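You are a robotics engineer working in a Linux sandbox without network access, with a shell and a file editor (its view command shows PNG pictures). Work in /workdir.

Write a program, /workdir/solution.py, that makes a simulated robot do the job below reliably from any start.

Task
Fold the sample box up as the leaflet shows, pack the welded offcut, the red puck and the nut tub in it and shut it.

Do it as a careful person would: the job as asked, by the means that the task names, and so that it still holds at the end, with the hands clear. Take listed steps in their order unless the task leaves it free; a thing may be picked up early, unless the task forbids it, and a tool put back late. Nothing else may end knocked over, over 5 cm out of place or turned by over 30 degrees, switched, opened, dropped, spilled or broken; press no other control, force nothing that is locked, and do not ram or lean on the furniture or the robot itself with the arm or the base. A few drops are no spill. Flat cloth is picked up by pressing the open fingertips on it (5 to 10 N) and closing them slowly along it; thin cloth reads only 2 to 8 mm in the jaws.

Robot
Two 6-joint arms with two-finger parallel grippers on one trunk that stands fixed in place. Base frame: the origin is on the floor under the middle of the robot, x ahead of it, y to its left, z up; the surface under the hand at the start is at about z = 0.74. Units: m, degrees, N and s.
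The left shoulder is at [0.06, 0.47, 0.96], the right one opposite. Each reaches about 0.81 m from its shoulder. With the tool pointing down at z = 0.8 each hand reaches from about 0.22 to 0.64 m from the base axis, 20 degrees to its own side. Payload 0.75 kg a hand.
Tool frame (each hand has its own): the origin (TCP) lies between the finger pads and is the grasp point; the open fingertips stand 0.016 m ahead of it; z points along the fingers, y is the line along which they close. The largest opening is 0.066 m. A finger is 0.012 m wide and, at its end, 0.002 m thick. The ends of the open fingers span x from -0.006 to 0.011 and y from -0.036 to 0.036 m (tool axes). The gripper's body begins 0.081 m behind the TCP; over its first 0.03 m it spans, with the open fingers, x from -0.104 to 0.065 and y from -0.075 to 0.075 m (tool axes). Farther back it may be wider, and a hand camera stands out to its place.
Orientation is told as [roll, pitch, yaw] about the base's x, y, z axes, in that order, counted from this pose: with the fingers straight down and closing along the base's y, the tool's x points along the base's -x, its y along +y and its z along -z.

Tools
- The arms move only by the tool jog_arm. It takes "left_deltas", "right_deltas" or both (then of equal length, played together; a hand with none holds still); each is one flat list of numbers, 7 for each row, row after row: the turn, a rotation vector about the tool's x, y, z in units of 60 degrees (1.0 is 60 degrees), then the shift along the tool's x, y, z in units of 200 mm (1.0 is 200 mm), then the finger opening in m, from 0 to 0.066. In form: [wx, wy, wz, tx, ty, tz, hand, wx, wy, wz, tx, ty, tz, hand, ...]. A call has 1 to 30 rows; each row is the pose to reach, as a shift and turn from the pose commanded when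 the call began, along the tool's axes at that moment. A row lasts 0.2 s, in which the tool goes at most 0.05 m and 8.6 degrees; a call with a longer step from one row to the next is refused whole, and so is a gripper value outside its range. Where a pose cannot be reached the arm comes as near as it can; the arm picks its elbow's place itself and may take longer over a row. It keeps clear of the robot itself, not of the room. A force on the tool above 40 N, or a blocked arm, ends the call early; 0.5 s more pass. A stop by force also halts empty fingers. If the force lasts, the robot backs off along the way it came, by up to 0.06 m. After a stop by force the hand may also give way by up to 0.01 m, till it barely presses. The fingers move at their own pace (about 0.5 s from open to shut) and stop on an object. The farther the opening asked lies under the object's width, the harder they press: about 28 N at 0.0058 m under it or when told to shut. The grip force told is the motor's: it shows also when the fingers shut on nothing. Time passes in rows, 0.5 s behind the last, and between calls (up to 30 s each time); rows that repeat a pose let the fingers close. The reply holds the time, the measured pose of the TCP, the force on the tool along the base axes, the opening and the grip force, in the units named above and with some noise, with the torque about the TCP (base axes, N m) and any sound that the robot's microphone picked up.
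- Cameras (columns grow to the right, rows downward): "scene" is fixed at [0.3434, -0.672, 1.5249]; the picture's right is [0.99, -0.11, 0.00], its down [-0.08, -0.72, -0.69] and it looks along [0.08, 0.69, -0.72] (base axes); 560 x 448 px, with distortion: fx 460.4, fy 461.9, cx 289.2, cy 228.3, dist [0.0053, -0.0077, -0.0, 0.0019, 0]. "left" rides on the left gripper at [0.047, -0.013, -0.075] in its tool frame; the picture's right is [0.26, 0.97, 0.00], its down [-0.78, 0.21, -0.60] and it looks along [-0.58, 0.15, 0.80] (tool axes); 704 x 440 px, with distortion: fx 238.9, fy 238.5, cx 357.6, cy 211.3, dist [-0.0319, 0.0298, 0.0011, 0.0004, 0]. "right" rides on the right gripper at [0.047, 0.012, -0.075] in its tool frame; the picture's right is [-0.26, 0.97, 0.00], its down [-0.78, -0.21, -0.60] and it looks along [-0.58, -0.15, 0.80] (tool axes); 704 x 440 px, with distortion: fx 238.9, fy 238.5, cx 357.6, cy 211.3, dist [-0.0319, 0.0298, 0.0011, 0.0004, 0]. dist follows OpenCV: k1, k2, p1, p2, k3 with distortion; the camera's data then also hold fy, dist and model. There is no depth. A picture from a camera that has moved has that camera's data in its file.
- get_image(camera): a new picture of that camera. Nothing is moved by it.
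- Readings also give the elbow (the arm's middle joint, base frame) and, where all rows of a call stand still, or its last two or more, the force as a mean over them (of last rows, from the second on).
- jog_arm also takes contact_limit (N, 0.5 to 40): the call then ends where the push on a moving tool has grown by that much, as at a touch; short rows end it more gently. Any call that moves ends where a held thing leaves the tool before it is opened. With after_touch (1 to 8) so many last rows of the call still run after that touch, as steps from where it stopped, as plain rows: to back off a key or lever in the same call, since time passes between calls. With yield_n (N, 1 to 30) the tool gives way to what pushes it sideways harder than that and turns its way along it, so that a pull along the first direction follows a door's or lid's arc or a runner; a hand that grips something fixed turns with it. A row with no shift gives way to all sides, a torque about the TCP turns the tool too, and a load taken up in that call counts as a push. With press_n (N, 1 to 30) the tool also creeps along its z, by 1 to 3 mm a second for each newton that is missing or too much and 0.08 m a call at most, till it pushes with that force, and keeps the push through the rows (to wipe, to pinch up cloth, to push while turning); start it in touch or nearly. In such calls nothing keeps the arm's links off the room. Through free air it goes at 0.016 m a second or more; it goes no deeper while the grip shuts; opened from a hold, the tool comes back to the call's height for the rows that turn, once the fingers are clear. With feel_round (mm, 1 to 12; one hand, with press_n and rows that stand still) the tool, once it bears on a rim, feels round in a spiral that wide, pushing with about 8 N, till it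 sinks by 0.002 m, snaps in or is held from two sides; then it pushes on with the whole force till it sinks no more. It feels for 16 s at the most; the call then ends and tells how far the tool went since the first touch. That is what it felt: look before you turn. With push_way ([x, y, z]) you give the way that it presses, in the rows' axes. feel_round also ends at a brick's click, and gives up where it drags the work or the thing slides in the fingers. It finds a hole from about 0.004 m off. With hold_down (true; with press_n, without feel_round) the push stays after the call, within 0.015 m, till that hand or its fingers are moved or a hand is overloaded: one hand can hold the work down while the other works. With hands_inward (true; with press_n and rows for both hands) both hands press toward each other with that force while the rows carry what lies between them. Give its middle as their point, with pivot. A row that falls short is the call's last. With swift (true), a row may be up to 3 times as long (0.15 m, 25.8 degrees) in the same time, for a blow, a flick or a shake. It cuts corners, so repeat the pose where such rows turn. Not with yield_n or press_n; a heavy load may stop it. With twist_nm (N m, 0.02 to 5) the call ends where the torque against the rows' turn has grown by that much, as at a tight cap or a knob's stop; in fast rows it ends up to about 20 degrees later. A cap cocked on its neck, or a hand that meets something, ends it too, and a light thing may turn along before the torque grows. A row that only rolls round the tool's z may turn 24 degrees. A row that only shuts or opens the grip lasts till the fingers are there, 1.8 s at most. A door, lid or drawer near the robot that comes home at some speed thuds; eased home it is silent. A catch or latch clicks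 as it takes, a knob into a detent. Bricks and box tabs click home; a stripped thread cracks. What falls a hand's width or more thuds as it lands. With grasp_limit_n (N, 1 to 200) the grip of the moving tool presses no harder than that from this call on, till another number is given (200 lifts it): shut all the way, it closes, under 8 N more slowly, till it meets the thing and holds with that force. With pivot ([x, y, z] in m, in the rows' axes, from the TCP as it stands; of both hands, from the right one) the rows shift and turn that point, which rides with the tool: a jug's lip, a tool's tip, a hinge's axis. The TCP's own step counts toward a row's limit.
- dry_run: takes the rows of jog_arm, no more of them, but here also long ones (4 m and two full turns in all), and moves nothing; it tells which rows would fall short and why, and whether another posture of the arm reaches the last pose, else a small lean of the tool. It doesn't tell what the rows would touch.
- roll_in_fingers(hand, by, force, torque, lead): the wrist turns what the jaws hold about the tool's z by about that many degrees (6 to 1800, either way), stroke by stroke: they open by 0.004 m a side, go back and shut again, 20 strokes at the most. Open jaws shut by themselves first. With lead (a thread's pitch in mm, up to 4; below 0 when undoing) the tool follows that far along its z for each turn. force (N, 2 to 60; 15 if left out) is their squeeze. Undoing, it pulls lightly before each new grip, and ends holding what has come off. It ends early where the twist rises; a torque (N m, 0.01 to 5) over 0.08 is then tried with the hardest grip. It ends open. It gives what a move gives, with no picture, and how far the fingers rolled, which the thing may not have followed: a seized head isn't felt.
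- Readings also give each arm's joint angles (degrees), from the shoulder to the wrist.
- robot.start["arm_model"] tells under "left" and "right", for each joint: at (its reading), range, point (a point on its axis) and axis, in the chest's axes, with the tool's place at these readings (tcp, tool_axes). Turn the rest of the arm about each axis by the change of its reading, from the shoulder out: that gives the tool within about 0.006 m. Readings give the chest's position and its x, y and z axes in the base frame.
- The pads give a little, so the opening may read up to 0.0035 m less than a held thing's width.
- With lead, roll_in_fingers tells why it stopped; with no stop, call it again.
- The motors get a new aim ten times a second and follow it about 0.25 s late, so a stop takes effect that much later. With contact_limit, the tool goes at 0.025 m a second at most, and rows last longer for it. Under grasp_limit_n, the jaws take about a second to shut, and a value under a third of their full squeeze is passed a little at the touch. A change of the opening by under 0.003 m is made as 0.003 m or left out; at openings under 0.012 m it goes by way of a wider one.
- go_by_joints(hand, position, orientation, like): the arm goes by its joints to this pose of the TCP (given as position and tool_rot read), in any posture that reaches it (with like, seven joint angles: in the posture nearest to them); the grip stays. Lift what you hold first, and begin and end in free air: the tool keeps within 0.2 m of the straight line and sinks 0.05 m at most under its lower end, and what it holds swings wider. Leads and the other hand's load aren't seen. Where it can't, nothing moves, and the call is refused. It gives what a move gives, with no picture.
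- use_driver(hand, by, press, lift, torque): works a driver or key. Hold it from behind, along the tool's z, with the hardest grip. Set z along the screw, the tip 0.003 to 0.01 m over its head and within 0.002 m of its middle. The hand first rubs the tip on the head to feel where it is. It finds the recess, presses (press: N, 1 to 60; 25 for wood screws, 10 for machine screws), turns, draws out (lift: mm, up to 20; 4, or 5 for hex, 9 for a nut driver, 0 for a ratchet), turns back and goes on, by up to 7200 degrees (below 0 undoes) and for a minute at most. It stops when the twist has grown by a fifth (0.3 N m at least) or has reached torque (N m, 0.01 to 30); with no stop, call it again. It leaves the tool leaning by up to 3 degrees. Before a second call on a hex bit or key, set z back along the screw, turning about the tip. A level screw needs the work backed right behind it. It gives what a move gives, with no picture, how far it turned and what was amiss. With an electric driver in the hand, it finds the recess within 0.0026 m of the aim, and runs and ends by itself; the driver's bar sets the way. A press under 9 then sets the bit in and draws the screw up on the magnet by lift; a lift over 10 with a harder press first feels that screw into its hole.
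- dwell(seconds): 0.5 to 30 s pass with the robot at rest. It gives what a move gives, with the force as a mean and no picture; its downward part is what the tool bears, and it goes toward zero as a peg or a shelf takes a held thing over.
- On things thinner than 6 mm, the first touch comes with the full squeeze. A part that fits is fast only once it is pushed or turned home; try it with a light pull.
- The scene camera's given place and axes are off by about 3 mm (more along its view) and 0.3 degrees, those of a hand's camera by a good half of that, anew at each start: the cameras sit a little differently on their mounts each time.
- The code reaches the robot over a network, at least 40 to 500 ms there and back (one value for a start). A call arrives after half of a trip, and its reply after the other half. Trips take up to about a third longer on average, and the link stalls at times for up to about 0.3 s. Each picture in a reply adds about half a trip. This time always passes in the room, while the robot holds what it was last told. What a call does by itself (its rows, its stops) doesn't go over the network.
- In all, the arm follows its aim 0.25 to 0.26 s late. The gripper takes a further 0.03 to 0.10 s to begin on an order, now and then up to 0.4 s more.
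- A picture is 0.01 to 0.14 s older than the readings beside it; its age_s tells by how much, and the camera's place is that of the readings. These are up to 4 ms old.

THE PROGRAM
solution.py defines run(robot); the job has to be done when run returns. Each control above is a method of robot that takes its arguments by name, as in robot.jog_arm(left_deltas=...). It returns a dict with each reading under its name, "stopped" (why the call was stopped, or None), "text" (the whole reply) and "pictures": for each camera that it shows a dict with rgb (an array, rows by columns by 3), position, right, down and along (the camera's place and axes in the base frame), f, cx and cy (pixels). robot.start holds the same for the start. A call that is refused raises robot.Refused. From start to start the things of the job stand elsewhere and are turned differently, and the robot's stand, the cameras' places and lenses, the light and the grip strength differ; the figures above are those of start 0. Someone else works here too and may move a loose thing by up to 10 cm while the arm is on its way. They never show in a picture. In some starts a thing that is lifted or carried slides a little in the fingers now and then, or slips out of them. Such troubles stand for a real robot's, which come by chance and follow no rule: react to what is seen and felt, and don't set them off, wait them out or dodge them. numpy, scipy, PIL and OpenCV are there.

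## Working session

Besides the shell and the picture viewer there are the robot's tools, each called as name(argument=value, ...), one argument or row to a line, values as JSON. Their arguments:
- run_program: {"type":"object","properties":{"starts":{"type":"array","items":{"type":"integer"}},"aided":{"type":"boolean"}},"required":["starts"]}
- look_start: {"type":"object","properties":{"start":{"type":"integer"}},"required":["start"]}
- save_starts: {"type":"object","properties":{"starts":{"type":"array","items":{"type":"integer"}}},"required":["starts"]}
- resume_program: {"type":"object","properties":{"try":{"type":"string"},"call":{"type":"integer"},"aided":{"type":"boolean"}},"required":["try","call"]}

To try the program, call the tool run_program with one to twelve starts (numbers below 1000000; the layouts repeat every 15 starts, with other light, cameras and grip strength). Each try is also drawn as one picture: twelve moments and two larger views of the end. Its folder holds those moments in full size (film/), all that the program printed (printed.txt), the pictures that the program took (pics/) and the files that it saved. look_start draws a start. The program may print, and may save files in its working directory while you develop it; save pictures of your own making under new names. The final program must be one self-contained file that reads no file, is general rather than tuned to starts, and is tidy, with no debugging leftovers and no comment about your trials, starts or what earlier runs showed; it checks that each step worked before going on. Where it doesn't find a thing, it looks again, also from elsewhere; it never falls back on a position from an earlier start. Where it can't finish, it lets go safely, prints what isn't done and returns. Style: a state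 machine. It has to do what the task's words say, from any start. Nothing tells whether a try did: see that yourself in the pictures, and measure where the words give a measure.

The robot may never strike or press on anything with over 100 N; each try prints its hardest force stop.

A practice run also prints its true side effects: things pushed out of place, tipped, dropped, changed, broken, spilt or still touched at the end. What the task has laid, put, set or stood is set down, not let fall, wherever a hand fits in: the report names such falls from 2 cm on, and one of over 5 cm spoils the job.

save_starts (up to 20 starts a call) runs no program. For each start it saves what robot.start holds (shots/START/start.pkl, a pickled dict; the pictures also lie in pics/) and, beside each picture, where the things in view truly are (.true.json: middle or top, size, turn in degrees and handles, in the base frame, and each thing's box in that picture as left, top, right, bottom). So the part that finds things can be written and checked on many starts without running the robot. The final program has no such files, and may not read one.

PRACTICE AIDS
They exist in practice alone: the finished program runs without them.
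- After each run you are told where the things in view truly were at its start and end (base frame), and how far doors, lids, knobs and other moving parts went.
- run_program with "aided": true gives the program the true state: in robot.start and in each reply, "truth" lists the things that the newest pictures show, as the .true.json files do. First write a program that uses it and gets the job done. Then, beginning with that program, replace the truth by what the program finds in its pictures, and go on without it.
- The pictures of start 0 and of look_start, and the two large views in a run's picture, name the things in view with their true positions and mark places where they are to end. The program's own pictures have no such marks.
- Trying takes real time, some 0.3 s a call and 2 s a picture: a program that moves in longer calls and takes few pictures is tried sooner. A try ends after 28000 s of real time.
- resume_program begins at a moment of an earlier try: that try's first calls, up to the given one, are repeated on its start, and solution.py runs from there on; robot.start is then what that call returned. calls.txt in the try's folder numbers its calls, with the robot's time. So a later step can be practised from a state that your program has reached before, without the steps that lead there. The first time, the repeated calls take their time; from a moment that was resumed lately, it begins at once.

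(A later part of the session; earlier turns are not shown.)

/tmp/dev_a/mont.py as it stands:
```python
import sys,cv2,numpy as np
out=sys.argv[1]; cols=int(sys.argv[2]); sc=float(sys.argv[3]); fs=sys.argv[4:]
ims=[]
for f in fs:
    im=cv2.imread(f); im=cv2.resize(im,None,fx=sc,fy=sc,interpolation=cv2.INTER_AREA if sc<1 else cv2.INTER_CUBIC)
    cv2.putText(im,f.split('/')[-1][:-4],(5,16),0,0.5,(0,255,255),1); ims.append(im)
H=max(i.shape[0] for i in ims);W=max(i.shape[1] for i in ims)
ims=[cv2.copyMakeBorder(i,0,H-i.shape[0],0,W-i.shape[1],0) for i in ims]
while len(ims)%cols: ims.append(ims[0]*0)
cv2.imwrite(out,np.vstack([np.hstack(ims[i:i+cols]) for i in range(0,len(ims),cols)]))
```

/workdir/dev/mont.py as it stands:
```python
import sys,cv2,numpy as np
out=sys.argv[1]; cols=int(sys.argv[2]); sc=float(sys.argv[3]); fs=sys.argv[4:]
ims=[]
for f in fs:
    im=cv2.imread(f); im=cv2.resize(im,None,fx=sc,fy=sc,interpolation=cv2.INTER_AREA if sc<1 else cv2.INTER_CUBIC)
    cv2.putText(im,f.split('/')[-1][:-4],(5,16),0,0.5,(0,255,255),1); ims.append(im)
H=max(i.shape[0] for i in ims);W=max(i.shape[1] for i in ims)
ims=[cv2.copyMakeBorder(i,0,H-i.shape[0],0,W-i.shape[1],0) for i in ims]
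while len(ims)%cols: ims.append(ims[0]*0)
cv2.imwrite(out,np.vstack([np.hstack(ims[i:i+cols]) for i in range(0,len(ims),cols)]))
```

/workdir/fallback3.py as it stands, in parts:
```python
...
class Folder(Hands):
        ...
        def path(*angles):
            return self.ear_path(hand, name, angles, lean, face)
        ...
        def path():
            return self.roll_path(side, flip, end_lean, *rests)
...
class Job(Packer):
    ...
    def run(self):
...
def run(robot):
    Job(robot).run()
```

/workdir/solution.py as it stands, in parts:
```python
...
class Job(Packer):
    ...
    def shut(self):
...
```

View /workdir/v/a.png

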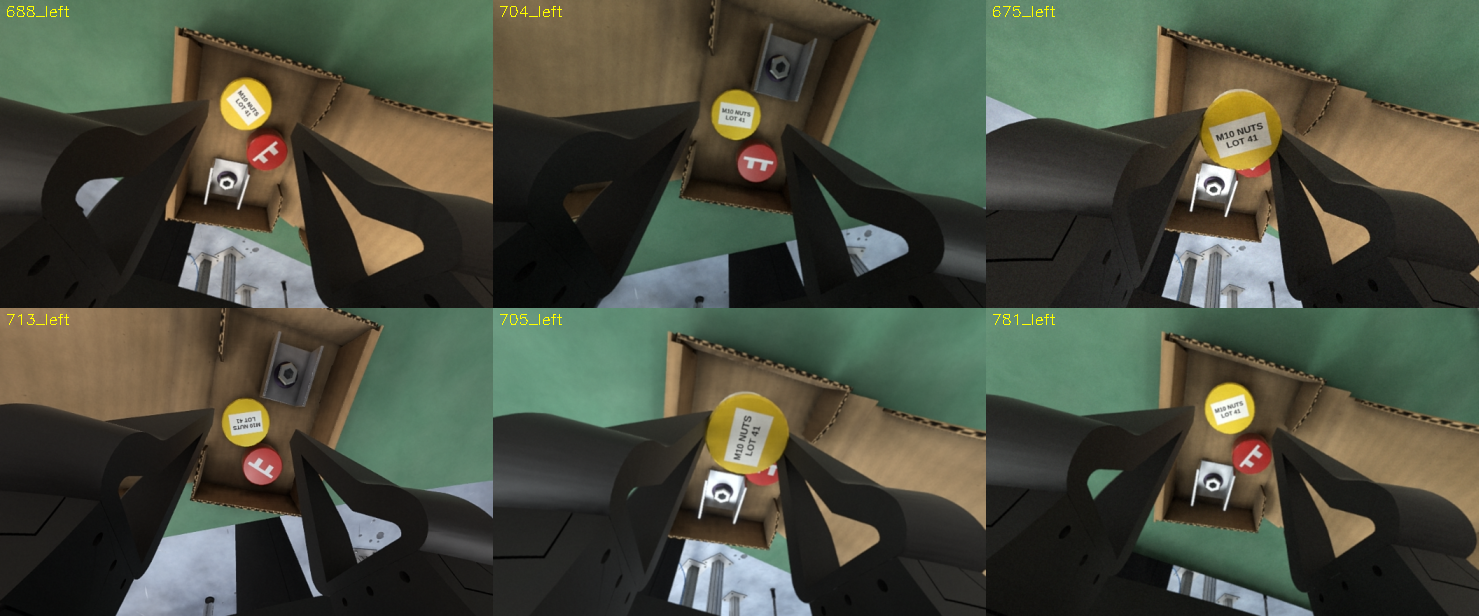

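View /workdir/v/b.png

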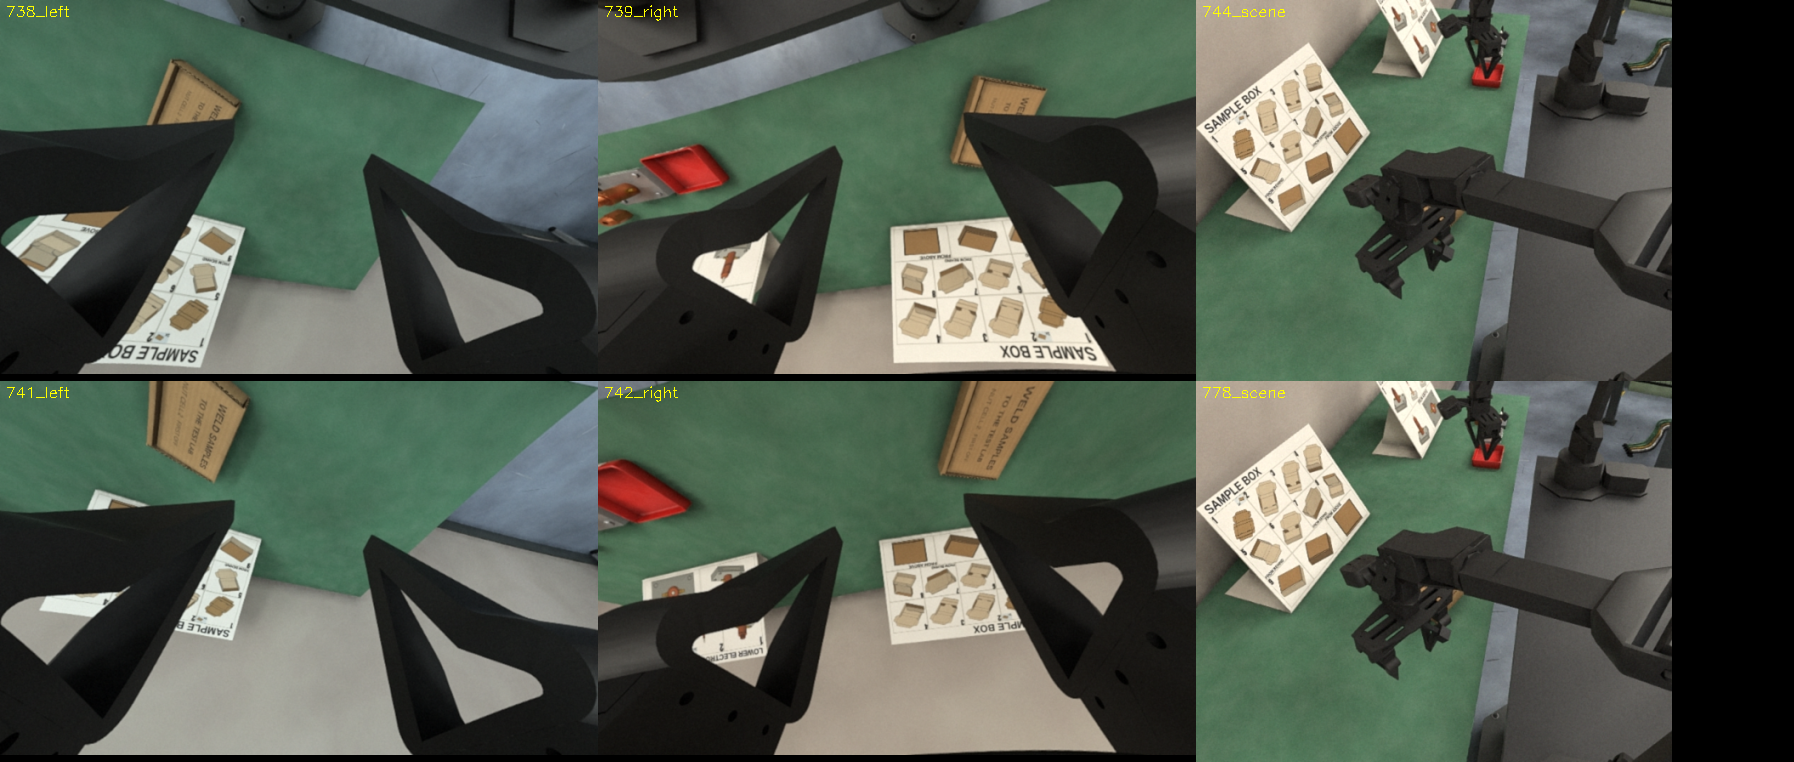

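```bash
cd /workdir; python3 - <<'X'
import glob,os,subprocess
fs=[]
for k,n in ((214,675),(217,705)):
    L=sorted(glob.glob(f'runs/095_start{k}/pics/*.png'),key=lambda f:int(os.path.basename(f).split('_')[0]))
    fs.append(next(f for f in L if int(os.path.basename(f).split('_')[0])>n))
P='runs/095_start221/pics/'
fs+=[P+x+'.png' for x in '690_right 703_right 706_right 725_right 727_right 745_right 761_right'.split()]
fs+=sorted(glob.glob('runs/095_start210/pics/01[2-9]*.png'))[:3]
subprocess.run(['python3','dev/mont.py','v/a.png','4','0.6',*fs]); print(fs)
X
```

```text
['runs/095_start214/pics/685_left.png', 'runs/095_start217/pics/715_left.png', 'runs/095_start221/pics/690_right.png', 'runs/095_start221/pics/703_right.png', 'runs/095_start221/pics/706_right.png', 'runs/095_start221/pics/725_right.png', 'runs/095_start221/pics/727_right.png', 'runs/095_start221/pics/745_right.png', 'runs/095_start221/pics/761_right.png', 'runs/095_start210/pics/012_right.png', 'runs/095_start210/pics/016_right.png']
```

View /workdir/v/a.png

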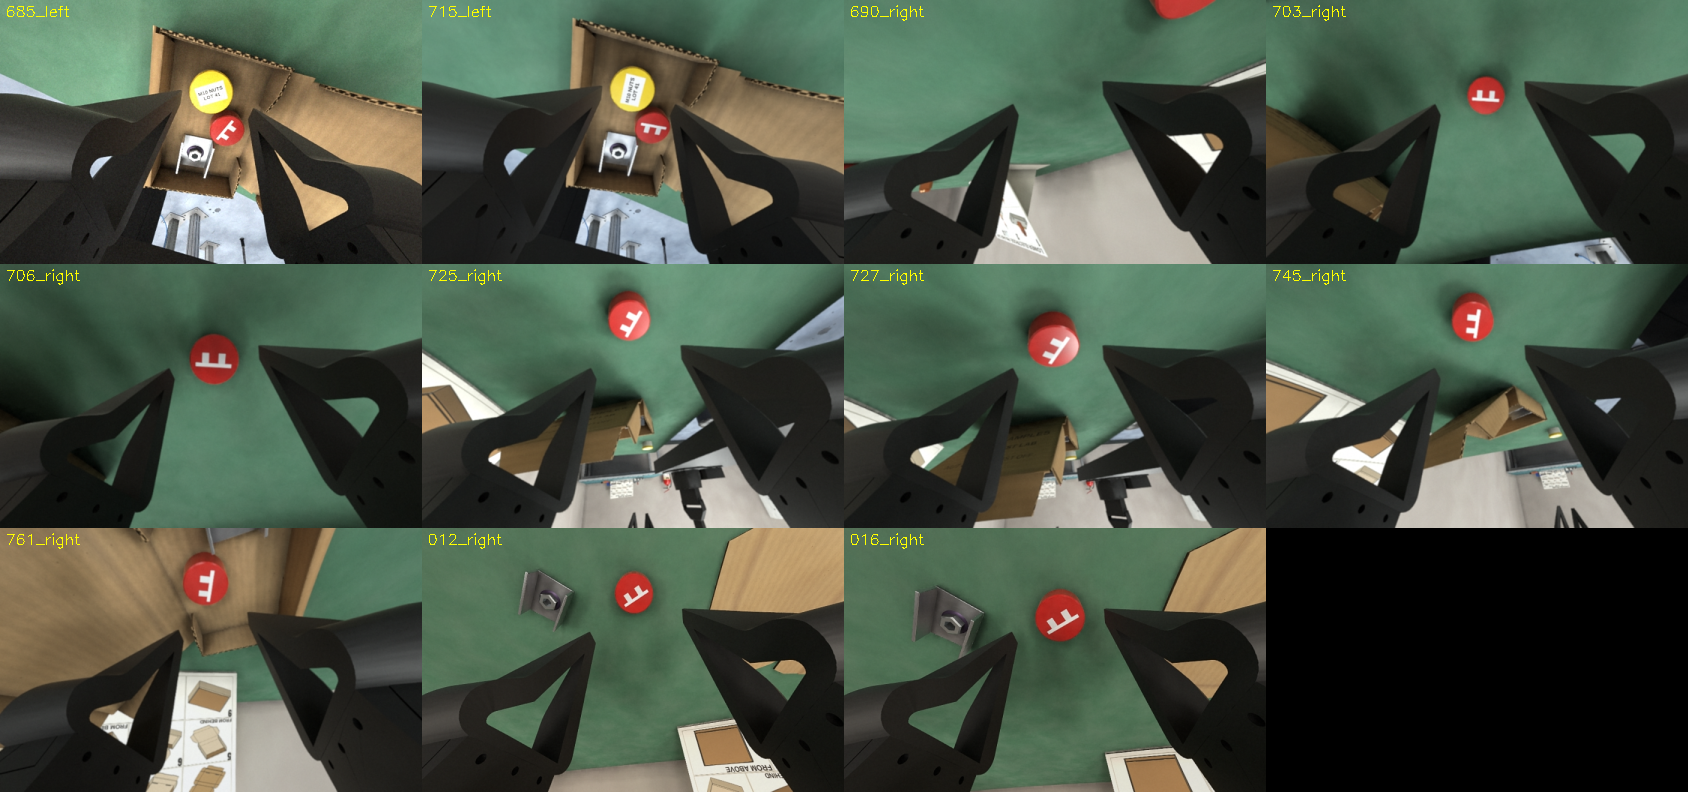

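```bash
cd /workdir
md5sum solution.py
```

```text
13bf0eb6350158133801e0dd4c387648  solution.py
```

run_program(
  starts=[222,223,224,301,303,309,317,320,327,329],
)

```text
start 222: the program ran to its end; ended at 1372 s after 692 calls; force stops 0; side effects: none; picture: runs/096_start222/film.png
truly, at the start (base frame, m): sample box middle [0.411, 0.074, 0.741], turned -138.0 degrees; welded offcut middle [0.362, -0.333, 0.751], turned -20.0 degrees; sample box inside top [0.412, 0.073, 0.743], turned -138.0 degrees; red puck middle [0.411, -0.239, 0.75], turned 31.0 degrees; nut tub middle [0.333, 0.288, 0.753], turned 63.0 degrees; sample box front wall middle [0.359, 0.132, 0.741], turned to -0.0 degrees (shut 90.0, open 0.0); sample box wall top middle [0.344, 0.148, 0.741], turned to -0.0 degrees (shut 90.0, open 0.0); sample box inner wall middle [0.33, 0.164, 0.741], turned to 0.0 degrees (shut 90.0, open 0.0); sample box left front ear middle [0.434, 0.201, 0.741], turned to 0.0 degrees (shut 90.0, open 0.0); sample box left side middle [0.487, 0.143, 0.741], turned to 0.0 degrees (shut 90.0, open 0.0); sample box right front ear middle [0.283, 0.063, 0.741], turned to -0.0 degrees (shut 90.0, open 0.0); sample box back wall middle [0.464, 0.017, 0.741], turned to -0.0 degrees (shut 90.0, open 0.0); sample box right side middle [0.335, 0.005, 0.741], turned to 0.0 degrees (shut 90.0, open 0.0); sample box left back ear middle [0.539, 0.086, 0.741], turned to 0.0 degrees (shut 90.0, open 0.0); sample box right lid wing middle [0.446, -0.101, 0.741], turned to 0.0 degrees (shut 90.0, open 0.0); sample box right back ear middle [0.388, -0.052, 0.741], turned to 0.0 degrees (shut 90.0, open 0.0)
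truly, at the end (base frame, m): sample box inside top [0.421, 0.018, 0.743], turned -158.0 degrees; sample box wall top middle [0.399, 0.072, 0.779], turned to 84.1 degrees (shut 90.0, open 0.0); sample box front wall middle [0.397, 0.075, 0.76], turned to 89.2 degrees (shut 90.0, open 0.0); sample box inner wall middle [0.4, 0.068, 0.761], turned to 94.8 degrees (shut 90.0, open 0.0); sample box lid flap middle [0.402, 0.064, 0.759], turned to 82.9 degrees (shut 90.0, open 0.0); sample box back wall middle [0.443, -0.036, 0.76], turned to 86.6 degrees (shut 90.0, open 0.0); sample box right lid wing middle [0.349, -0.016, 0.762], turned to 89.8 degrees (shut 90.0, open 0.0); sample box right side middle [0.342, -0.012, 0.76], turned to 89.6 degrees (shut 90.0, open 0.0); sample box lid middle [0.423, 0.013, 0.776], turned to 96.2 degrees (shut 90.0, open 0.0); sample box left side middle [0.498, 0.052, 0.76], turned to 89.7 degrees (shut 90.0, open 0.0); sample box left lid wing middle [0.495, 0.045, 0.762], turned to 94.3 degrees (shut 90.0, open 0.0)
truly, parts that move: sample box front wall turns from 90 (shut) to 0 (open) degrees: -0 at the start, -0 to 91.1 on the way, 89.2 at the end; sample box wall top turns from 90 (shut) to 0 (open) degrees: -0 at the start, -1 to 98.3 on the way, 84.1 at the end; sample box inner wall turns from 90 (shut) to 0 (open) degrees: 0 at the start, -0.9 to 108.8 on the way, 94.8 at the end; sample box left front ear turns from 90 (shut) to 0 (open) degrees: 0 at the start, 0 to 156 on the way, 89.4 at the end; sample box left side turns from 90 (shut) to 0 (open) degrees: 0 at the start, 0 to 128.8 on the way, 89.7 at the end; sample box right front ear turns from 90 (shut) to 0 (open) degrees: -0 at the start, -45.4 to 148.3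 on the way, 89.4 at the end; sample box back wall turns from 90 (shut) to 0 (open) degrees: -0 at the start, -10.1 to 90.9 on the way, 86.6 at the end; sample box right side turns from 90 (shut) to 0 (open) degrees: 0 at the start, -0.8 to 137.7 on the way, 89.6 at the end
The box is folded, packed and shut.

start 223: the program ran to its end; ended at 1222 s after 672 calls; force stops 1, the hardest at 40 N; side effects: none; picture: runs/096_start223/film.png
truly, at the start (base frame, m): sample box middle [0.418, -0.005, 0.741], turned -11.0 degrees; welded offcut middle [0.452, -0.307, 0.751], turned 140.0 degrees; sample box inside top [0.418, -0.004, 0.743], turned -11.0 degrees; red puck middle [0.405, -0.23, 0.75], turned -86.0 degrees; nut tub middle [0.454, 0.294, 0.753], turned -41.0 degrees; sample box left back ear middle [0.333, 0.09, 0.741], turned to 0.0 degrees (shut 90.0, open 0.0); sample box left lid wing middle [0.357, 0.163, 0.741], turned to 0.0 degrees (shut 90.0, open 0.0); sample box left side middle [0.317, 0.015, 0.741], turned to 0.0 degrees (shut 90.0, open 0.0); sample box back wall middle [0.433, 0.071, 0.741], turned to -0.0 degrees (shut 90.0, open 0.0); sample box lid middle [0.448, 0.142, 0.741], turned to -0.0 degrees (shut 90.0, open 0.0); sample box left front ear middle [0.302, -0.062, 0.741], turned to 0.0 degrees (shut 90.0, open 0.0); sample box lid flap middle [0.461, 0.209, 0.741], turned to 0.0 degrees (shut 90.0, open 0.0); sample box front wall middle [0.402, -0.081, 0.741], turned to -0.0 degrees (shut 90.0, open 0.0); sample box inner wall middle [0.394, -0.124, 0.741], turned to 0.0 degrees (shut 90.0, open 0.0); sample box right back ear middle [0.533, 0.05, 0.741], turned to 0.0 degrees (shut 90.0, open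 0.0); sample box right lid wing middle [0.539, 0.126, 0.741], turned to 0.0 degrees (shut 90.0, open 0.0)
truly, at the end (base frame, m): sample box inside top [0.412, -0.013, 0.743], turned -22.0 degrees; sample box wall top middle [0.39, -0.066, 0.779], turned to 81.4 degrees (shut 90.0, open 0.0); sample box front wall middle [0.389, -0.069, 0.76], turned to 89.2 degrees (shut 90.0, open 0.0); sample box inner wall middle [0.392, -0.063, 0.761], turned to 97.4 degrees (shut 90.0, open 0.0); sample box left back ear middle [0.374, 0.061, 0.76], turned to 89.2 degrees (shut 90.0, open 0.0); sample box lid flap middle [0.394, -0.059, 0.758], turned to 82.8 degrees (shut 90.0, open 0.0); sample box back wall middle [0.434, 0.041, 0.76], turned to 87.0 degrees (shut 90.0, open 0.0); sample box left lid wing middle [0.34, 0.02, 0.762], turned to 89.8 degrees (shut 90.0, open 0.0); sample box left side middle [0.334, 0.017, 0.76], turned to 89.8 degrees (shut 90.0, open 0.0); sample box lid middle [0.414, -0.008, 0.775], turned to 96.5 degrees (shut 90.0, open 0.0); sample box right side middle [0.489, -0.046, 0.76], turned to 89.9 degrees (shut 90.0, open 0.0); scrap tray middle [0.395, -0.67, 0.754], turned -90.0 degrees
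truly, parts that move: sample box left back ear turns from 90 (shut) to 0 (open) degrees: 0 at the start, -7.9 to 172 on the way, 89.2 at the end; sample box left lid wing turns from 90 (shut) to 0 (open) degrees: 0 at the start, 0 to 172 on the way, 89.8 at the end; sample box left side turns from 90 (shut) to 0 (open) degrees: 0 at the start, -1 to 138.2 on the way, 89.8 at the end; sample box back wall turns from 90 (shut) to 0 (open) degrees: -0 at the start, -7.8 to 90.9 on the way, 87 at the end; sample box lid turns from 90 (shut) to 0 (open) degrees: -0 at the start, -2.5 to 96.5 on the way, 96.5 at the end; sample box left front ear turns from 90 (shut) to 0 (open) degrees: 0 at the start, -57.6 to 148.5 on the way, 89.5 at the end; sample box lid flap turns from 90 (shut) to 0 (open) degrees: 0 at the start, 0 to 104 on the way, 82.8 at the end; sample box front wall turns from 90 (shut) to 0 (open) degrees: -0 at the start, -0 to 91.3 on the way, 89.2 at the end
The box is folded, packed and shut.

start 224: the program ran to its end; ended at 1443 s after 676 calls; force stops 0; side effects: none; picture: runs/096_start224/film.png
truly, at the start (base frame, m): sample box middle [0.405, -0.04, 0.741], turned -19.0 degrees; welded offcut middle [0.337, -0.244, 0.751], turned 103.0 degrees; sample box inside top [0.406, -0.039, 0.743], turned -19.0 degrees; red puck middle [0.446, -0.245, 0.75], turned 137.0 degrees; nut tub middle [0.442, 0.289, 0.753], turned -36.0 degrees; sample box left lid wing middle [0.368, 0.134, 0.741], turned to 0.0 degrees (shut 90.0, open 0.0); sample box left back ear middle [0.334, 0.066, 0.741], turned to 0.0 degrees (shut 90.0, open 0.0); sample box lid middle [0.455, 0.101, 0.741], turned to -0.0 degrees (shut 90.0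, open 0.0); sample box inner wall middle [0.365, -0.155, 0.741], turned to 0.0 degrees (shut 90.0, open 0.0); sample box left side middle [0.308, -0.006, 0.741], turned to 0.0 degrees (shut 90.0, open 0.0); sample box back wall middle [0.431, 0.033, 0.741], turned to -0.0 degrees (shut 90.0, open 0.0); sample box wall top middle [0.372, -0.134, 0.741], turned to -0.0 degrees (shut 90.0, open 0.0); sample box lid flap middle [0.478, 0.165, 0.741], turned to 0.0 degrees (shut 90.0, open 0.0); sample box front wall middle [0.379, -0.114, 0.741], turned to -0.0 degrees (shut 90.0, open 0.0); sample box right front ear middle [0.476, -0.149, 0.741], turned to -0.0 degrees (shut 90.0, open 0.0); sample box left front ear middle [0.283, -0.08, 0.741], turned to 0.0 degrees (shut 90.0, open 0.0)
truly, at the end (base frame, m): sample box inside top [0.413, -0.018, 0.743], turned -22.0 degrees; sample box wall top middle [0.391, -0.072, 0.779], turned to 82.9 degrees (shut 90.0, open 0.0); sample box front wall middle [0.39, -0.075, 0.76], turned to 89.2 degrees (shut 90.0, open 0.0); sample box inner wall middle [0.393, -0.068, 0.761], turned to 96.0 degrees (shut 90.0, open 0.0); sample box lid flap middle [0.394, -0.064, 0.758], turned to 82.0 degrees (shut 90.0, open 0.0); sample box left back ear middle [0.376, 0.055, 0.76], turned to 89.7 degrees (shut 90.0, open 0.0); sample box back wall middle [0.435, 0.036, 0.76], turned to 86.4 degrees (shut 90.0, open 0.0); sample box left lid wing middle [0.341, 0.016, 0.762], turned to 89.1 degrees (shut 90.0, open 0.0); sample box lid middle [0.415, -0.013, 0.775], turned to 97.1 degrees (shut 90.0, open 0.0); sample box left side middle [0.335, 0.012, 0.76], turned to 90.5 degrees (shut 90.0, open 0.0); sample box right side middle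 [0.49, -0.052, 0.76], turned to 89.9 degrees (shut 90.0, open 0.0); scrap tray middle [0.395, -0.67, 0.754], turned -90.0 degrees
truly, parts that move: sample box left lid wing turns from 90 (shut) to 0 (open) degrees: 0 at the start, 0 to 172 on the way, 89.1 at the end; sample box left back ear turns from 90 (shut) to 0 (open) degrees: 0 at the start, -11.6 to 172 on the way, 89.7 at the end; sample box lid turns from 90 (shut) to 0 (open) degrees: -0 at the start, -2.1 to 97.1 on the way, 97.1 at the end; sample box inner wall turns from 90 (shut) to 0 (open) degrees: 0 at the start, -0.3 to 109.4 on the way, 96 at the end; sample box left side turns from 90 (shut) to 0 (open) degrees: 0 at the start, -0.9 to 140 on the way, 90.5 at the end; sample box back wall turns from 90 (shut) to 0 (open) degrees: -0 at the start, -7.2 to 90.9 on the way, 86.4 at the end; sample box wall top turns from 90 (shut) to 0 (open) degrees: -0 at the start, -0.2 to 98.8 on the way, 82.9 at the end; sample box lid flap turns from 90 (shut) to 0 (open) degrees: 0 at the start, 0 to 104.8 on the way, 82 at the end
pack: the fingers did not close on the welded offcut
The box is folded, packed and shut.

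start 301: the program ran to its end; ended at 1308 s after 701 calls; force stops 0; side effects: none; picture: runs/096_start301/film.png
truly, at the start (base frame, m): sample box middle [0.441, 0.147, 0.741], turned 34.0 degrees; welded offcut middle [0.423, -0.087, 0.751], turned -68.0 degrees; sample box inside top [0.44, 0.148, 0.743], turned 34.0 degrees; red puck middle [0.566, -0.064, 0.75], turned 170.0 degrees; nut tub middle [0.31, 0.002, 0.753], turned -92.0 degrees; sample box left back ear middle [0.314, 0.154, 0.741], turned to 0.0 degrees (shut 90.0, open 0.0); sample box left side middle [0.356, 0.09, 0.741], turned to 0.0 degrees (shut 90.0, open 0.0); sample box left lid wing middle [0.279, 0.222, 0.741], turned to 0.0 degrees (shut 90.0, open 0.0); sample box back wall middle [0.398, 0.211, 0.741], turned to -0.0 degrees (shut 90.0, open 0.0); sample box lid middle [0.358, 0.272, 0.741], turned to -0.0 degrees (shut 90.0, open 0.0); sample box left front ear middle [0.4, 0.025, 0.741], turned to 0.0 degrees (shut 90.0, open 0.0); sample box lid flap middle [0.32, 0.328, 0.741], turned to 0.0 degrees (shut 90.0, open 0.0); sample box front wall middle [0.485, 0.082, 0.741], turned to -0.0 degrees (shut 90.0, open 0.0); sample box wall top middle [0.497, 0.064, 0.741], turned to -0.0 degrees (shut 90.0, open 0.0); sample box right back ear middle [0.483, 0.268, 0.741], turned to 0.0 degrees (shut 90.0, open 0.0); sample box right lid wing middle [0.433, 0.325, 0.741], turned to 0.0 degrees (shut 90.0, open 0.0)
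truly, at the end (base frame, m): sample box inside top [0.411, -0.021, 0.743], turned -22.0 degrees; sample box wall top middle [0.389, -0.074, 0.779], turned to 83.1 degrees (shut 90.0, open 0.0); box leaflet middle [0.622, 0.407, 0.873], turned -41.0 degrees; sample box front wall middle [0.388, -0.077, 0.76], turned to 89.2 degrees (shut 90.0, open 0.0); sample box inner wall middle [0.391, -0.071, 0.761], turned to 96.0 degrees (shut 90.0, open 0.0); sample box lid flap middle [0.393, -0.067, 0.758], turned to 82.0 degrees (shut 90.0, open 0.0); sample box left back ear middle [0.373, 0.053, 0.76], turned to 89.2 degrees (shut 90.0, open 0.0); sample box back wall middle [0.433, 0.033, 0.76], turned to 86.7 degrees (shut 90.0, open 0.0); sample box lid middle [0.413, -0.016, 0.775], turned to 96.8 degrees (shut 90.0, open 0.0); sample box left lid wing middle [0.339, 0.013, 0.762], turned to 90.6 degrees (shut 90.0, open 0.0); sample box right side middle [0.488, -0.054, 0.76], turned to 89.8 degrees (shut 90.0, open 0.0); sample box left side middle [0.333, 0.009, 0.76], turned to 89.8 degrees (shut 90.0, open 0.0); sample box right lid wing middle [0.485, -0.047, 0.762], turned to 93.9 degrees (shut 90.0, open 0.0)
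truly, parts that move: sample box left back ear turns from 90 (shut) to 0 (open) degrees: 0 at the start, -17.8 to 170.1 on the way, 89.2 at the end; sample box left side turns from 90 (shut) to 0 (open) degrees: 0 at the start, -1.3 to 142.6 on the way, 89.8 at the end; sample box left lid wing turns from 90 (shut) to 0 (open) degrees: 0 at the start, 0 to 172 on the way, 90.6 at the end; sample box back wall turns from 90 (shut) to 0 (open) degrees: -0 at the start, -8.3 to 90.9 on the way, 86.7 at the end; sample box lid turns from 90 (shut) to 0 (open) degrees: -0 at the start, -2.7 to 96.8 on the way, 96.8 at the end; sample box left front ear turns from 90 (shut) to 0 (open) degrees: 0 at the start, -57.9 to 147.8 on the way, 89.5 at the end; sample box lid flap turns from 90 (shut) to 0 (open) degrees: 0 at the start, 0 to 99.4 on the way, 82 at the end; sample box front wall turns from 90 (shut) to 0 (open) degrees: -0 at the start, -0 to 91 on the way, 89.2 at the end
The box is folded, packed and shut.

start 303: the program ran to its end; ended at 1170 s after 636 calls; force stops 0; side effects: none; picture: runs/096_start303/film.png
truly, at the start (base frame, m): sample box middle [0.378, -0.015, 0.741], turned -14.0 degrees; welded offcut middle [0.29, -0.258, 0.751], turned -110.0 degrees; sample box inside top [0.378, -0.014, 0.743], turned -14.0 degrees; red puck middle [0.565, -0.258, 0.75], turned 38.0 degrees; nut tub middle [0.324, 0.311, 0.753], turned -18.0 degrees; sample box inner wall middle [0.349, -0.133, 0.741], turned to 0.0 degrees (shut 90.0, open 0.0); sample box wall top middle [0.354, -0.112, 0.741], turned to -0.0 degrees (shut 90.0, open 0.0); sample box right front ear middle [0.458, -0.116, 0.741], turned to -0.0 degrees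 (shut 90.0, open 0.0); sample box front wall middle [0.359, -0.091, 0.741], turned to -0.0 degrees (shut 90.0, open 0.0); sample box left lid wing middle [0.324, 0.155, 0.741], turned to 0.0 degrees (shut 90.0, open 0.0); sample box left back ear middle [0.297, 0.084, 0.741], turned to 0.0 degrees (shut 90.0, open 0.0); sample box back wall middle [0.396, 0.06, 0.741], turned to -0.0 degrees (shut 90.0, open 0.0); sample box lid middle [0.414, 0.131, 0.741], turned to -0.0 degrees (shut 90.0, open 0.0); sample box left side middle [0.278, 0.009, 0.741], turned to 0.0 degrees (shut 90.0, open 0.0); sample box left front ear middle [0.26, -0.067, 0.741], turned to 0.0 degrees (shut 90.0, open 0.0); sample box lid flap middle [0.43, 0.197, 0.741], turned to 0.0 degrees (shut 90.0, open 0.0)
truly, at the end (base frame, m): sample box inside top [0.409, -0.017, 0.743], turned -22.0 degrees; sample box wall top middle [0.387, -0.07, 0.779], turned to 82.4 degrees (shut 90.0, open 0.0); sample box front wall middle [0.385, -0.073, 0.76], turned to 89.2 degrees (shut 90.0, open 0.0); sample box inner wall middle [0.388, -0.067, 0.761], turned to 96.5 degrees (shut 90.0, open 0.0); sample box lid flap middle [0.39, -0.062, 0.759], turned to 82.5 degrees (shut 90.0, open 0.0); sample box left back ear middle [0.372, 0.057, 0.76], turned to 89.3 degrees (shut 90.0, open 0.0); sample box back wall middle [0.431, 0.037, 0.76], turned to 86.3 degrees (shut 90.0, open 0.0); sample box left lid wing middle [0.337, 0.017, 0.762], turned to 89.6 degrees (shut 90.0, open 0.0); sample box lid middle [0.411, -0.012, 0.776], turned to 96.4 degrees (shut 90.0, open 0.0); sample box left side middle [0.33, 0.014, 0.76], turned to 90.1 degrees (shut 90.0, open 0.0); sample box right side middle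 [0.486, -0.05, 0.76], turned to 89.7 degrees (shut 90.0, open 0.0)
truly, parts that move: sample box inner wall turns from 90 (shut) to 0 (open) degrees: 0 at the start, -0.7 to 108.6 on the way, 96.5 at the end; sample box wall top turns from 90 (shut) to 0 (open) degrees: -0 at the start, -0.8 to 98.4 on the way, 82.4 at the end; sample box right front ear turns from 90 (shut) to 0 (open) degrees: -0 at the start, -1.3 to 156.4 on the way, 89.5 at the end; sample box front wall turns from 90 (shut) to 0 (open) degrees: -0 at the start, -0 to 91.2 on the way, 89.2 at the end; sample box left lid wing turns from 90 (shut) to 0 (open) degrees: 0 at the start, 0 to 172 on the way, 89.6 at the end; sample box left back ear turns from 90 (shut) to 0 (open) degrees: 0 at the start, -9.1 to 172 on the way, 89.3 at the end; sample box back wall turns from 90 (shut) to 0 (open) degrees: -0 at the start, -8.2 to 90.9 on the way, 86.3 at the end; sample box lid turns from 90 (shut) to 0 (open) degrees: -0 at the start, -3 to 96.5 on the way, 96.4 at the end
The box is folded, packed and shut.

start 309: the program ran to its end; ended at 1271 s after 691 calls; force stops 0; side effects: none; picture: runs/096_start309/film.png
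truly, at the start (base frame, m): sample box middle [0.453, 0.092, 0.741], turned -162.0 degrees; welded offcut middle [0.422, -0.229, 0.751], turned -126.0 degrees; sample box inside top [0.454, 0.091, 0.743], turned -162.0 degrees; red puck middle [0.487, -0.407, 0.75], turned -43.0 degrees; nut tub middle [0.321, 0.301, 0.753], turned 2.0 degrees; sample box right lid wing middle [0.413, -0.082, 0.741], turned to 0.0 degrees (shut 90.0, open 0.0); sample box right back ear middle [0.38, -0.013, 0.741], turned to 0.0 degrees (shut 90.0, open 0.0); sample box lid middle [0.5, -0.05, 0.741], turned to -0.0 degrees (shut 90.0, open 0.0); sample box lid flap middle [0.522, -0.115, 0.741], turned to 0.0 degrees (shut 90.0, open 0.0); sample box right side middle [0.356, 0.06, 0.741], turned to 0.0 degrees (shut 90.0, open 0.0); sample box back wall middle [0.478, 0.019, 0.741], turned to -0.0 degrees (shut 90.0, open 0.0); sample box right front ear middle [0.331, 0.135, 0.741], turned to -0.0 degrees (shut 90.0, open 0.0); sample box front wall middle [0.429, 0.166, 0.741], turned to -0.0 degrees (shut 90.0, open 0.0); sample box wall top middle [0.422, 0.187, 0.741], turned to -0.0 degrees (shut 90.0, open 0.0); sample box inner wall middle [0.415, 0.208, 0.741], turned to 0.0 degrees (shut 90.0, open 0.0); sample box left lid wing middle [0.589, -0.024, 0.741], turned to 0.0 degrees (shut 90.0, open 0.0)
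truly, at the end (base frame, m): sample box middle [0.41, 0.024, 0.741], turned -158.0 degrees; sample box inside top [0.411, 0.023, 0.743], turned -158.0 degrees; sample box wall top middle [0.389, 0.076, 0.779], turned to 81.9 degrees (shut 90.0, open 0.0); sample box front wall middle [0.388, 0.079, 0.76], turned to 89.2 degrees (shut 90.0, open 0.0); sample box inner wall middle [0.39, 0.073, 0.761], turned to 96.9 degrees (shut 90.0, open 0.0); sample box lid flap middle [0.392, 0.068, 0.758], turned to 82.1 degrees (shut 90.0, open 0.0); sample box back wall middle [0.433, -0.031, 0.76], turned to 86.4 degrees (shut 90.0, open 0.0); sample box right lid wing middle [0.339, -0.011, 0.762], turned to 91.2 degrees (shut 90.0, open 0.0); sample box lid middle [0.413, 0.018, 0.775], turned to 97.0 degrees (shut 90.0, open 0.0); sample box right side middle [0.333, -0.008, 0.76], turned to 89.9 degrees (shut 90.0, open 0.0); sample box left side middle [0.488, 0.056, 0.76], turned to 89.9 degrees (shut 90.0, open 0.0)
truly, parts that move: sample box right lid wing turns from 90 (shut) to 0 (open) degrees: 0 at the start, 0 to 172 on the way, 91.2 at the end; sample box right back ear turns from 90 (shut) to 0 (open) degrees: 0 at the start, -15.4 to 172 on the way, 89.2 at the end; sample box lid turns from 90 (shut) to 0 (open) degrees: -0 at the start, -3.5 to 97 on the way, 97 at the end; sample box lid flap turns from 90 (shut) to 0 (open) degrees: 0 at the start, 0 to 107.5 on the way, 82.1 at the end; sample box right side turns from 90 (shut) to 0 (open) degrees: 0 at the start, -0.8 to 141.7 on the way, 89.9 at the end; sample box back wall turns from 90 (shut) to 0 (open) degrees: -0 at the start, -8.7 to 90.9 on the way, 86.4 at the end; sample box right front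 ear turns from 90 (shut) to 0 (open) degrees: -0 at the start, -52.9 to 149 on the way, 89.5 at the end; sample box front wall turns from 90 (shut) to 0 (open) degrees: -0 at the start, -0 to 91.2 on the way, 89.2 at the end
The box is folded, packed and shut.

start 317: the program ran to its end; ended at 1454 s after 648 calls; force stops 0; side effects: none; picture: runs/096_start317/film.png
truly, at the start (base frame, m): sample box middle [0.377, 0.057, 0.741], turned 161.0 degrees; welded offcut middle [0.304, -0.361, 0.751], turned 99.0 degrees; sample box inside top [0.377, 0.055, 0.743], turned 161.0 degrees; red puck middle [0.383, -0.244, 0.75], turned 92.0 degrees; nut tub middle [0.313, 0.297, 0.753], turned 27.0 degrees; sample box right side middle [0.28, 0.091, 0.741], turned to 0.0 degrees (shut 90.0, open 0.0); sample box front wall middle [0.403, 0.13, 0.741], turned to -0.0 degrees (shut 90.0, open 0.0); sample box right front ear middle [0.307, 0.165, 0.741], turned to -0.0 degrees (shut 90.0, open 0.0); sample box wall top middle [0.41, 0.151, 0.741], turned to -0.0 degrees (shut 90.0, open 0.0); sample box back wall middle [0.352, -0.017, 0.741], turned to -0.0 degrees (shut 90.0, open 0.0); sample box right back ear middle [0.256, 0.018, 0.741], turned to 0.0 degrees (shut 90.0, open 0.0); sample box inner wall middle [0.417, 0.171, 0.741], turned to 0.0 degrees (shut 90.0, open 0.0); sample box left side middle [0.474, 0.023, 0.741], turned to 0.0 degrees (shut 90.0, open 0.0); sample box left front ear middle [0.5, 0.097, 0.741], turned to 0.0 degrees (shut 90.0, open 0.0); sample box lid middle [0.328, -0.085, 0.741], turned to -0.0 degrees (shut 90.0, open 0.0); sample box left back ear middle [0.449, -0.049, 0.741], turned to 0.0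 degrees (shut 90.0, open 0.0)
truly, at the end (base frame, m): sample box inside top [0.413, 0.017, 0.743], turned -158.0 degrees; sample box wall top middle [0.391, 0.071, 0.779], turned to 84.4 degrees (shut 90.0, open 0.0); sample box front wall middle [0.39, 0.074, 0.76], turned to 89.3 degrees (shut 90.0, open 0.0); sample box inner wall middle [0.393, 0.068, 0.761], turned to 96.2 degrees (shut 90.0, open 0.0); sample box lid flap middle [0.394, 0.063, 0.758], turned to 80.1 degrees (shut 90.0, open 0.0); sample box back wall middle [0.435, -0.037, 0.76], turned to 86.5 degrees (shut 90.0, open 0.0); sample box right lid wing middle [0.341, -0.017, 0.762], turned to 89.5 degrees (shut 90.0, open 0.0); sample box right side middle [0.335, -0.013, 0.76], turned to 90.2 degrees (shut 90.0, open 0.0); sample box lid middle [0.415, 0.012, 0.775], turned to 96.8 degrees (shut 90.0, open 0.0); sample box left side middle [0.49, 0.05, 0.76], turned to 89.7 degrees (shut 90.0, open 0.0)
truly, parts that move: sample box right side turns from 90 (shut) to 0 (open) degrees: 0 at the start, -0.9 to 138.2 on the way, 90.2 at the end; sample box front wall turns from 90 (shut) to 0 (open) degrees: -0 at the start, -0 to 91.2 on the way, 89.3 at the end; sample box right front ear turns from 90 (shut) to 0 (open) degrees: -0 at the start, -47.6 to 148.6 on the way, 89.5 at the end; sample box wall top turns from 90 (shut) to 0 (open) degrees: -0 at the start, -1.1 to 98.7 on the way, 84.4 at the end; sample box back wall turns from 90 (shut) to 0 (open) degrees: -0 at the start, -9 to 91 on the way, 86.5 at the end; sample box right back ear turns from 90 (shut) to 0 (open) degrees: 0 at the start, -7.7 to 172 on the way, 89.7 at the end; sample box inner wall turns from 90 (shut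) to 0 (open) degrees: 0 at the start, -0.9 to 108.9 on the way, 96.2 at the end; sample box left side turns from 90 (shut) to 0 (open) degrees: 0 at the start, 0 to 135.6 on the way, 89.7 at the end
The box is folded, packed and shut.

start 320: the program ran to its end; ended at 1400 s after 688 calls; force stops 0; side effects: none; picture: runs/096_start320/film.png
truly, at the start (base frame, m): sample box middle [0.44, 0.095, 0.741], turned -36.0 degrees; welded offcut middle [0.389, -0.218, 0.751], turned -52.0 degrees; sample box inside top [0.441, 0.096, 0.743], turned -36.0 degrees; red puck middle [0.356, -0.322, 0.75], turned -164.0 degrees; nut tub middle [0.381, 0.308, 0.753], turned 149.0 degrees; sample box left side middle [0.357, 0.155, 0.741], turned to 0.0 degrees (shut 90.0, open 0.0); sample box left back ear middle [0.402, 0.217, 0.741], turned to 0.0 degrees (shut 90.0, open 0.0); sample box left front ear middle [0.311, 0.092, 0.741], turned to 0.0 degrees (shut 90.0, open 0.0); sample box back wall middle [0.486, 0.158, 0.741], turned to -0.0 degrees (shut 90.0, open 0.0); sample box left lid wing middle [0.455, 0.273, 0.741], turned to 0.0 degrees (shut 90.0, open 0.0); sample box front wall middle [0.394, 0.032, 0.741], turned to -0.0 degrees (shut 90.0, open 0.0); sample box lid middle [0.528, 0.217, 0.741], turned to -0.0 degrees (shut 90.0, open 0.0); sample box wall top middle [0.381, 0.014, 0.741], turned to -0.0 degrees (shut 90.0, open 0.0); sample box inner wall middle [0.369, -0.003, 0.741], turned to 0.0 degrees (shut 90.0, open 0.0); sample box right side middle [0.523, 0.035, 0.741], turned to 0.0 degrees (shut 90.0, open 0.0); sample box right back ear middle [0.568, 0.097, 0.741], turned to 0.0 degrees (shut 90.0, open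 0.0)
truly, at the end (base frame, m): sample box inside top [0.411, -0.018, 0.743], turned -22.0 degrees; sample box wall top middle [0.39, -0.071, 0.779], turned to 85.1 degrees (shut 90.0, open 0.0); sample box front wall middle [0.388, -0.074, 0.76], turned to 89.2 degrees (shut 90.0, open 0.0); sample box inner wall middle [0.391, -0.068, 0.761], turned to 93.8 degrees (shut 90.0, open 0.0); sample box lid flap middle [0.393, -0.063, 0.758], turned to 82.1 degrees (shut 90.0, open 0.0); sample box left back ear middle [0.374, 0.056, 0.76], turned to 89.7 degrees (shut 90.0, open 0.0); sample box back wall middle [0.433, 0.036, 0.76], turned to 86.5 degrees (shut 90.0, open 0.0); sample box left lid wing middle [0.339, 0.016, 0.762], turned to 90.8 degrees (shut 90.0, open 0.0); sample box lid middle [0.413, -0.013, 0.775], turned to 97.0 degrees (shut 90.0, open 0.0); sample box left side middle [0.333, 0.012, 0.76], turned to 90.0 degrees (shut 90.0, open 0.0); sample box right side middle [0.489, -0.051, 0.76], turned to 89.9 degrees (shut 90.0, open 0.0)
truly, parts that move: sample box left side turns from 90 (shut) to 0 (open) degrees: 0 at the start, -1 to 140.5 on the way, 90 at the end; sample box left back ear turns from 90 (shut) to 0 (open) degrees: 0 at the start, -12.4 to 172 on the way, 89.7 at the end; sample box left front ear turns from 90 (shut) to 0 (open) degrees: 0 at the start, -42.1 to 147.9 on the way, 89.5 at the end; sample box back wall turns from 90 (shut) to 0 (open) degrees: -0 at the start, -9.5 to 90.9 on the way, 86.5 at the end; sample box left lid wing turns from 90 (shut) to 0 (open) degrees: 0 at the start, 0 to 172 on the way, 90.8 at the end; sample box front wall turns from 90 (shut) to 0 (open) degrees: -0 at the start, -0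 to 91.3 on the way, 89.2 at the end; sample box lid turns from 90 (shut) to 0 (open) degrees: -0 at the start, -4.5 to 97 on the way, 97 at the end; sample box wall top turns from 90 (shut) to 0 (open) degrees: -0 at the start, -0.4 to 98.7 on the way, 85.1 at the end
The box is folded, packed and shut.

start 327: the program ran to its end; ended at 1334 s after 678 calls; force stops 0; side effects: none; picture: runs/096_start327/film.png
truly, at the start (base frame, m): sample box middle [0.411, 0.074, 0.741], turned -138.0 degrees; welded offcut middle [0.362, -0.333, 0.751], turned -20.0 degrees; sample box inside top [0.412, 0.073, 0.743], turned -138.0 degrees; red puck middle [0.411, -0.239, 0.75], turned 31.0 degrees; nut tub middle [0.333, 0.288, 0.753], turned 63.0 degrees; sample box right back ear middle [0.388, -0.052, 0.741], turned to 0.0 degrees (shut 90.0, open 0.0); sample box right lid wing middle [0.446, -0.101, 0.741], turned to 0.0 degrees (shut 90.0, open 0.0); sample box right side middle [0.335, 0.005, 0.741], turned to 0.0 degrees (shut 90.0, open 0.0); sample box back wall middle [0.464, 0.017, 0.741], turned to -0.0 degrees (shut 90.0, open 0.0); sample box lid middle [0.513, -0.037, 0.741], turned to -0.0 degrees (shut 90.0, open 0.0); sample box right front ear middle [0.283, 0.063, 0.741], turned to -0.0 degrees (shut 90.0, open 0.0); sample box lid flap middle [0.558, -0.087, 0.741], turned to 0.0 degrees (shut 90.0, open 0.0); sample box inner wall middle [0.33, 0.164, 0.741], turned to 0.0 degrees (shut 90.0, open 0.0); sample box wall top middle [0.344, 0.148, 0.741], turned to -0.0 degrees (shut 90.0, open 0.0); sample box front wall middle [0.359, 0.132, 0.741], turned to -0.0 degrees (shut 90.0, open 0.0); sample box left front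 ear middle [0.434, 0.201, 0.741], turned to 0.0 degrees (shut 90.0, open 0.0)
truly, at the end (base frame, m): sample box inside top [0.418, 0.022, 0.743], turned -157.0 degrees; sample box wall top middle [0.396, 0.075, 0.779], turned to 83.2 degrees (shut 90.0, open 0.0); sample box front wall middle [0.395, 0.078, 0.76], turned to 89.2 degrees (shut 90.0, open 0.0); sample box inner wall middle [0.397, 0.072, 0.761], turned to 95.6 degrees (shut 90.0, open 0.0); sample box right back ear middle [0.381, -0.052, 0.76], turned to 89.2 degrees (shut 90.0, open 0.0); sample box lid flap middle [0.399, 0.068, 0.759], turned to 82.6 degrees (shut 90.0, open 0.0); sample box back wall middle [0.441, -0.032, 0.76], turned to 86.3 degrees (shut 90.0, open 0.0); sample box right lid wing middle [0.346, -0.012, 0.762], turned to 90.6 degrees (shut 90.0, open 0.0); sample box right side middle [0.34, -0.009, 0.76], turned to 89.7 degrees (shut 90.0, open 0.0); sample box lid middle [0.42, 0.017, 0.776], turned to 96.5 degrees (shut 90.0, open 0.0); sample box left side middle [0.495, 0.056, 0.76], turned to 89.7 degrees (shut 90.0, open 0.0)
truly, parts that move: sample box right back ear turns from 90 (shut) to 0 (open) degrees: 0 at the start, -7.2 to 172 on the way, 89.2 at the end; sample box right lid wing turns from 90 (shut) to 0 (open) degrees: 0 at the start, 0 to 172 on the way, 90.6 at the end; sample box right side turns from 90 (shut) to 0 (open) degrees: 0 at the start, -1.4 to 137.9 on the way, 89.7 at the end; sample box back wall turns from 90 (shut) to 0 (open) degrees: -0 at the start, -9.9 to 90.9 on the way, 86.3 at the end; sample box lid turns from 90 (shut) to 0 (open) degrees: -0 at the start, -3.9 to 96.5 on the way, 96.5 at the end; sample box right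 front ear turns from 90 (shut) to 0 (open) degrees: -0 at the start, -56.8 to 146.7 on the way, 89.4 at the end; sample box lid flap turns from 90 (shut) to 0 (open) degrees: 0 at the start, 0 to 97.4 on the way, 82.6 at the end; sample box inner wall turns from 90 (shut) to 0 (open) degrees: 0 at the start, -0.9 to 109 on the way, 95.6 at the end
The box is folded, packed and shut.

start 329: the program ran to its end; ended at 1310 s after 642 calls; force stops 0; side effects: none; picture: runs/096_start329/film.png
truly, at the start (base frame, m): sample box middle [0.405, -0.04, 0.741], turned -19.0 degrees; welded offcut middle [0.337, -0.244, 0.751], turned 103.0 degrees; sample box inside top [0.406, -0.039, 0.743], turned -19.0 degrees; red puck middle [0.447, -0.245, 0.75], turned 138.0 degrees; nut tub middle [0.442, 0.289, 0.753], turned -36.0 degrees; sample box right front ear middle [0.476, -0.148, 0.741], turned to -0.0 degrees (shut 90.0, open 0.0); sample box inner wall middle [0.365, -0.155, 0.741], turned to 0.0 degrees (shut 90.0, open 0.0); sample box wall top middle [0.372, -0.134, 0.741], turned to -0.0 degrees (shut 90.0, open 0.0); sample box front wall middle [0.379, -0.114, 0.741], turned to -0.0 degrees (shut 90.0, open 0.0); sample box left lid wing middle [0.368, 0.135, 0.741], turned to 0.0 degrees (shut 90.0, open 0.0); sample box left back ear middle [0.334, 0.066, 0.741], turned to 0.0 degrees (shut 90.0, open 0.0); sample box right side middle [0.502, -0.074, 0.741], turned to 0.0 degrees (shut 90.0, open 0.0); sample box lid middle [0.455, 0.101, 0.741], turned to -0.0 degrees (shut 90.0, open 0.0); sample box left side middle [0.308, -0.006, 0.741], turned to 0.0 degrees (shut 90.0, open 0.0); sample box back wall middle [0.431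, 0.033, 0.741], turned to -0.0 degrees (shut 90.0, open 0.0); sample box lid flap middle [0.478, 0.166, 0.741], turned to 0.0 degrees (shut 90.0, open 0.0)
truly, at the end (base frame, m): sample box inside top [0.412, -0.017, 0.743], turned -22.0 degrees; sample box wall top middle [0.39, -0.071, 0.779], turned to 82.6 degrees (shut 90.0, open 0.0); sample box front wall middle [0.389, -0.074, 0.76], turned to 89.2 degrees (shut 90.0, open 0.0); sample box inner wall middle [0.392, -0.067, 0.761], turned to 96.2 degrees (shut 90.0, open 0.0); sample box lid flap middle [0.393, -0.063, 0.759], turned to 83.8 degrees (shut 90.0, open 0.0); sample box left back ear middle [0.374, 0.057, 0.76], turned to 89.2 degrees (shut 90.0, open 0.0); sample box back wall middle [0.434, 0.037, 0.76], turned to 87.2 degrees (shut 90.0, open 0.0); sample box left lid wing middle [0.339, 0.016, 0.762], turned to 89.6 degrees (shut 90.0, open 0.0); sample box left side middle [0.333, 0.013, 0.76], turned to 89.5 degrees (shut 90.0, open 0.0); sample box lid middle [0.414, -0.012, 0.776], turned to 95.5 degrees (shut 90.0, open 0.0); sample box right side middle [0.489, -0.05, 0.76], turned to 89.6 degrees (shut 90.0, open 0.0); scrap tray middle [0.395, -0.67, 0.754], turned -90.0 degrees
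truly, parts that move: sample box right front ear turns from 90 (shut) to 0 (open) degrees: -0 at the start, -1.6 to 156.9 on the way, 89.5 at the end; sample box inner wall turns from 90 (shut) to 0 (open) degrees: 0 at the start, -0.7 to 108.8 on the way, 96.2 at the end; sample box wall top turns from 90 (shut) to 0 (open) degrees: -0 at the start, -0.5 to 98.5 on the way, 82.6 at the end; sample box front wall turns from 90 (shut) to 0 (open) degrees: -0 at the start, -0 to 91.5 on the way, 89.2 at the end; sample box left lid wing turns from 90 (shut) to 0 (open) degrees: 0 at the start, 0 to 172 on the way, 89.6 at the end; sample box left back ear turns from 90 (shut) to 0 (open) degrees: 0 at the start, -10.3 to 172 on the way, 89.2 at the end; sample box right side turns from 90 (shut) to 0 (open) degrees: 0 at the start, 0 to 135.1 on the way, 89.6 at the end; sample box lid turns from 90 (shut) to 0 (open) degrees: -0 at the start, -2.1 to 95.5 on the way, 95.5 at the end
The box is folded, packed and shut.
```

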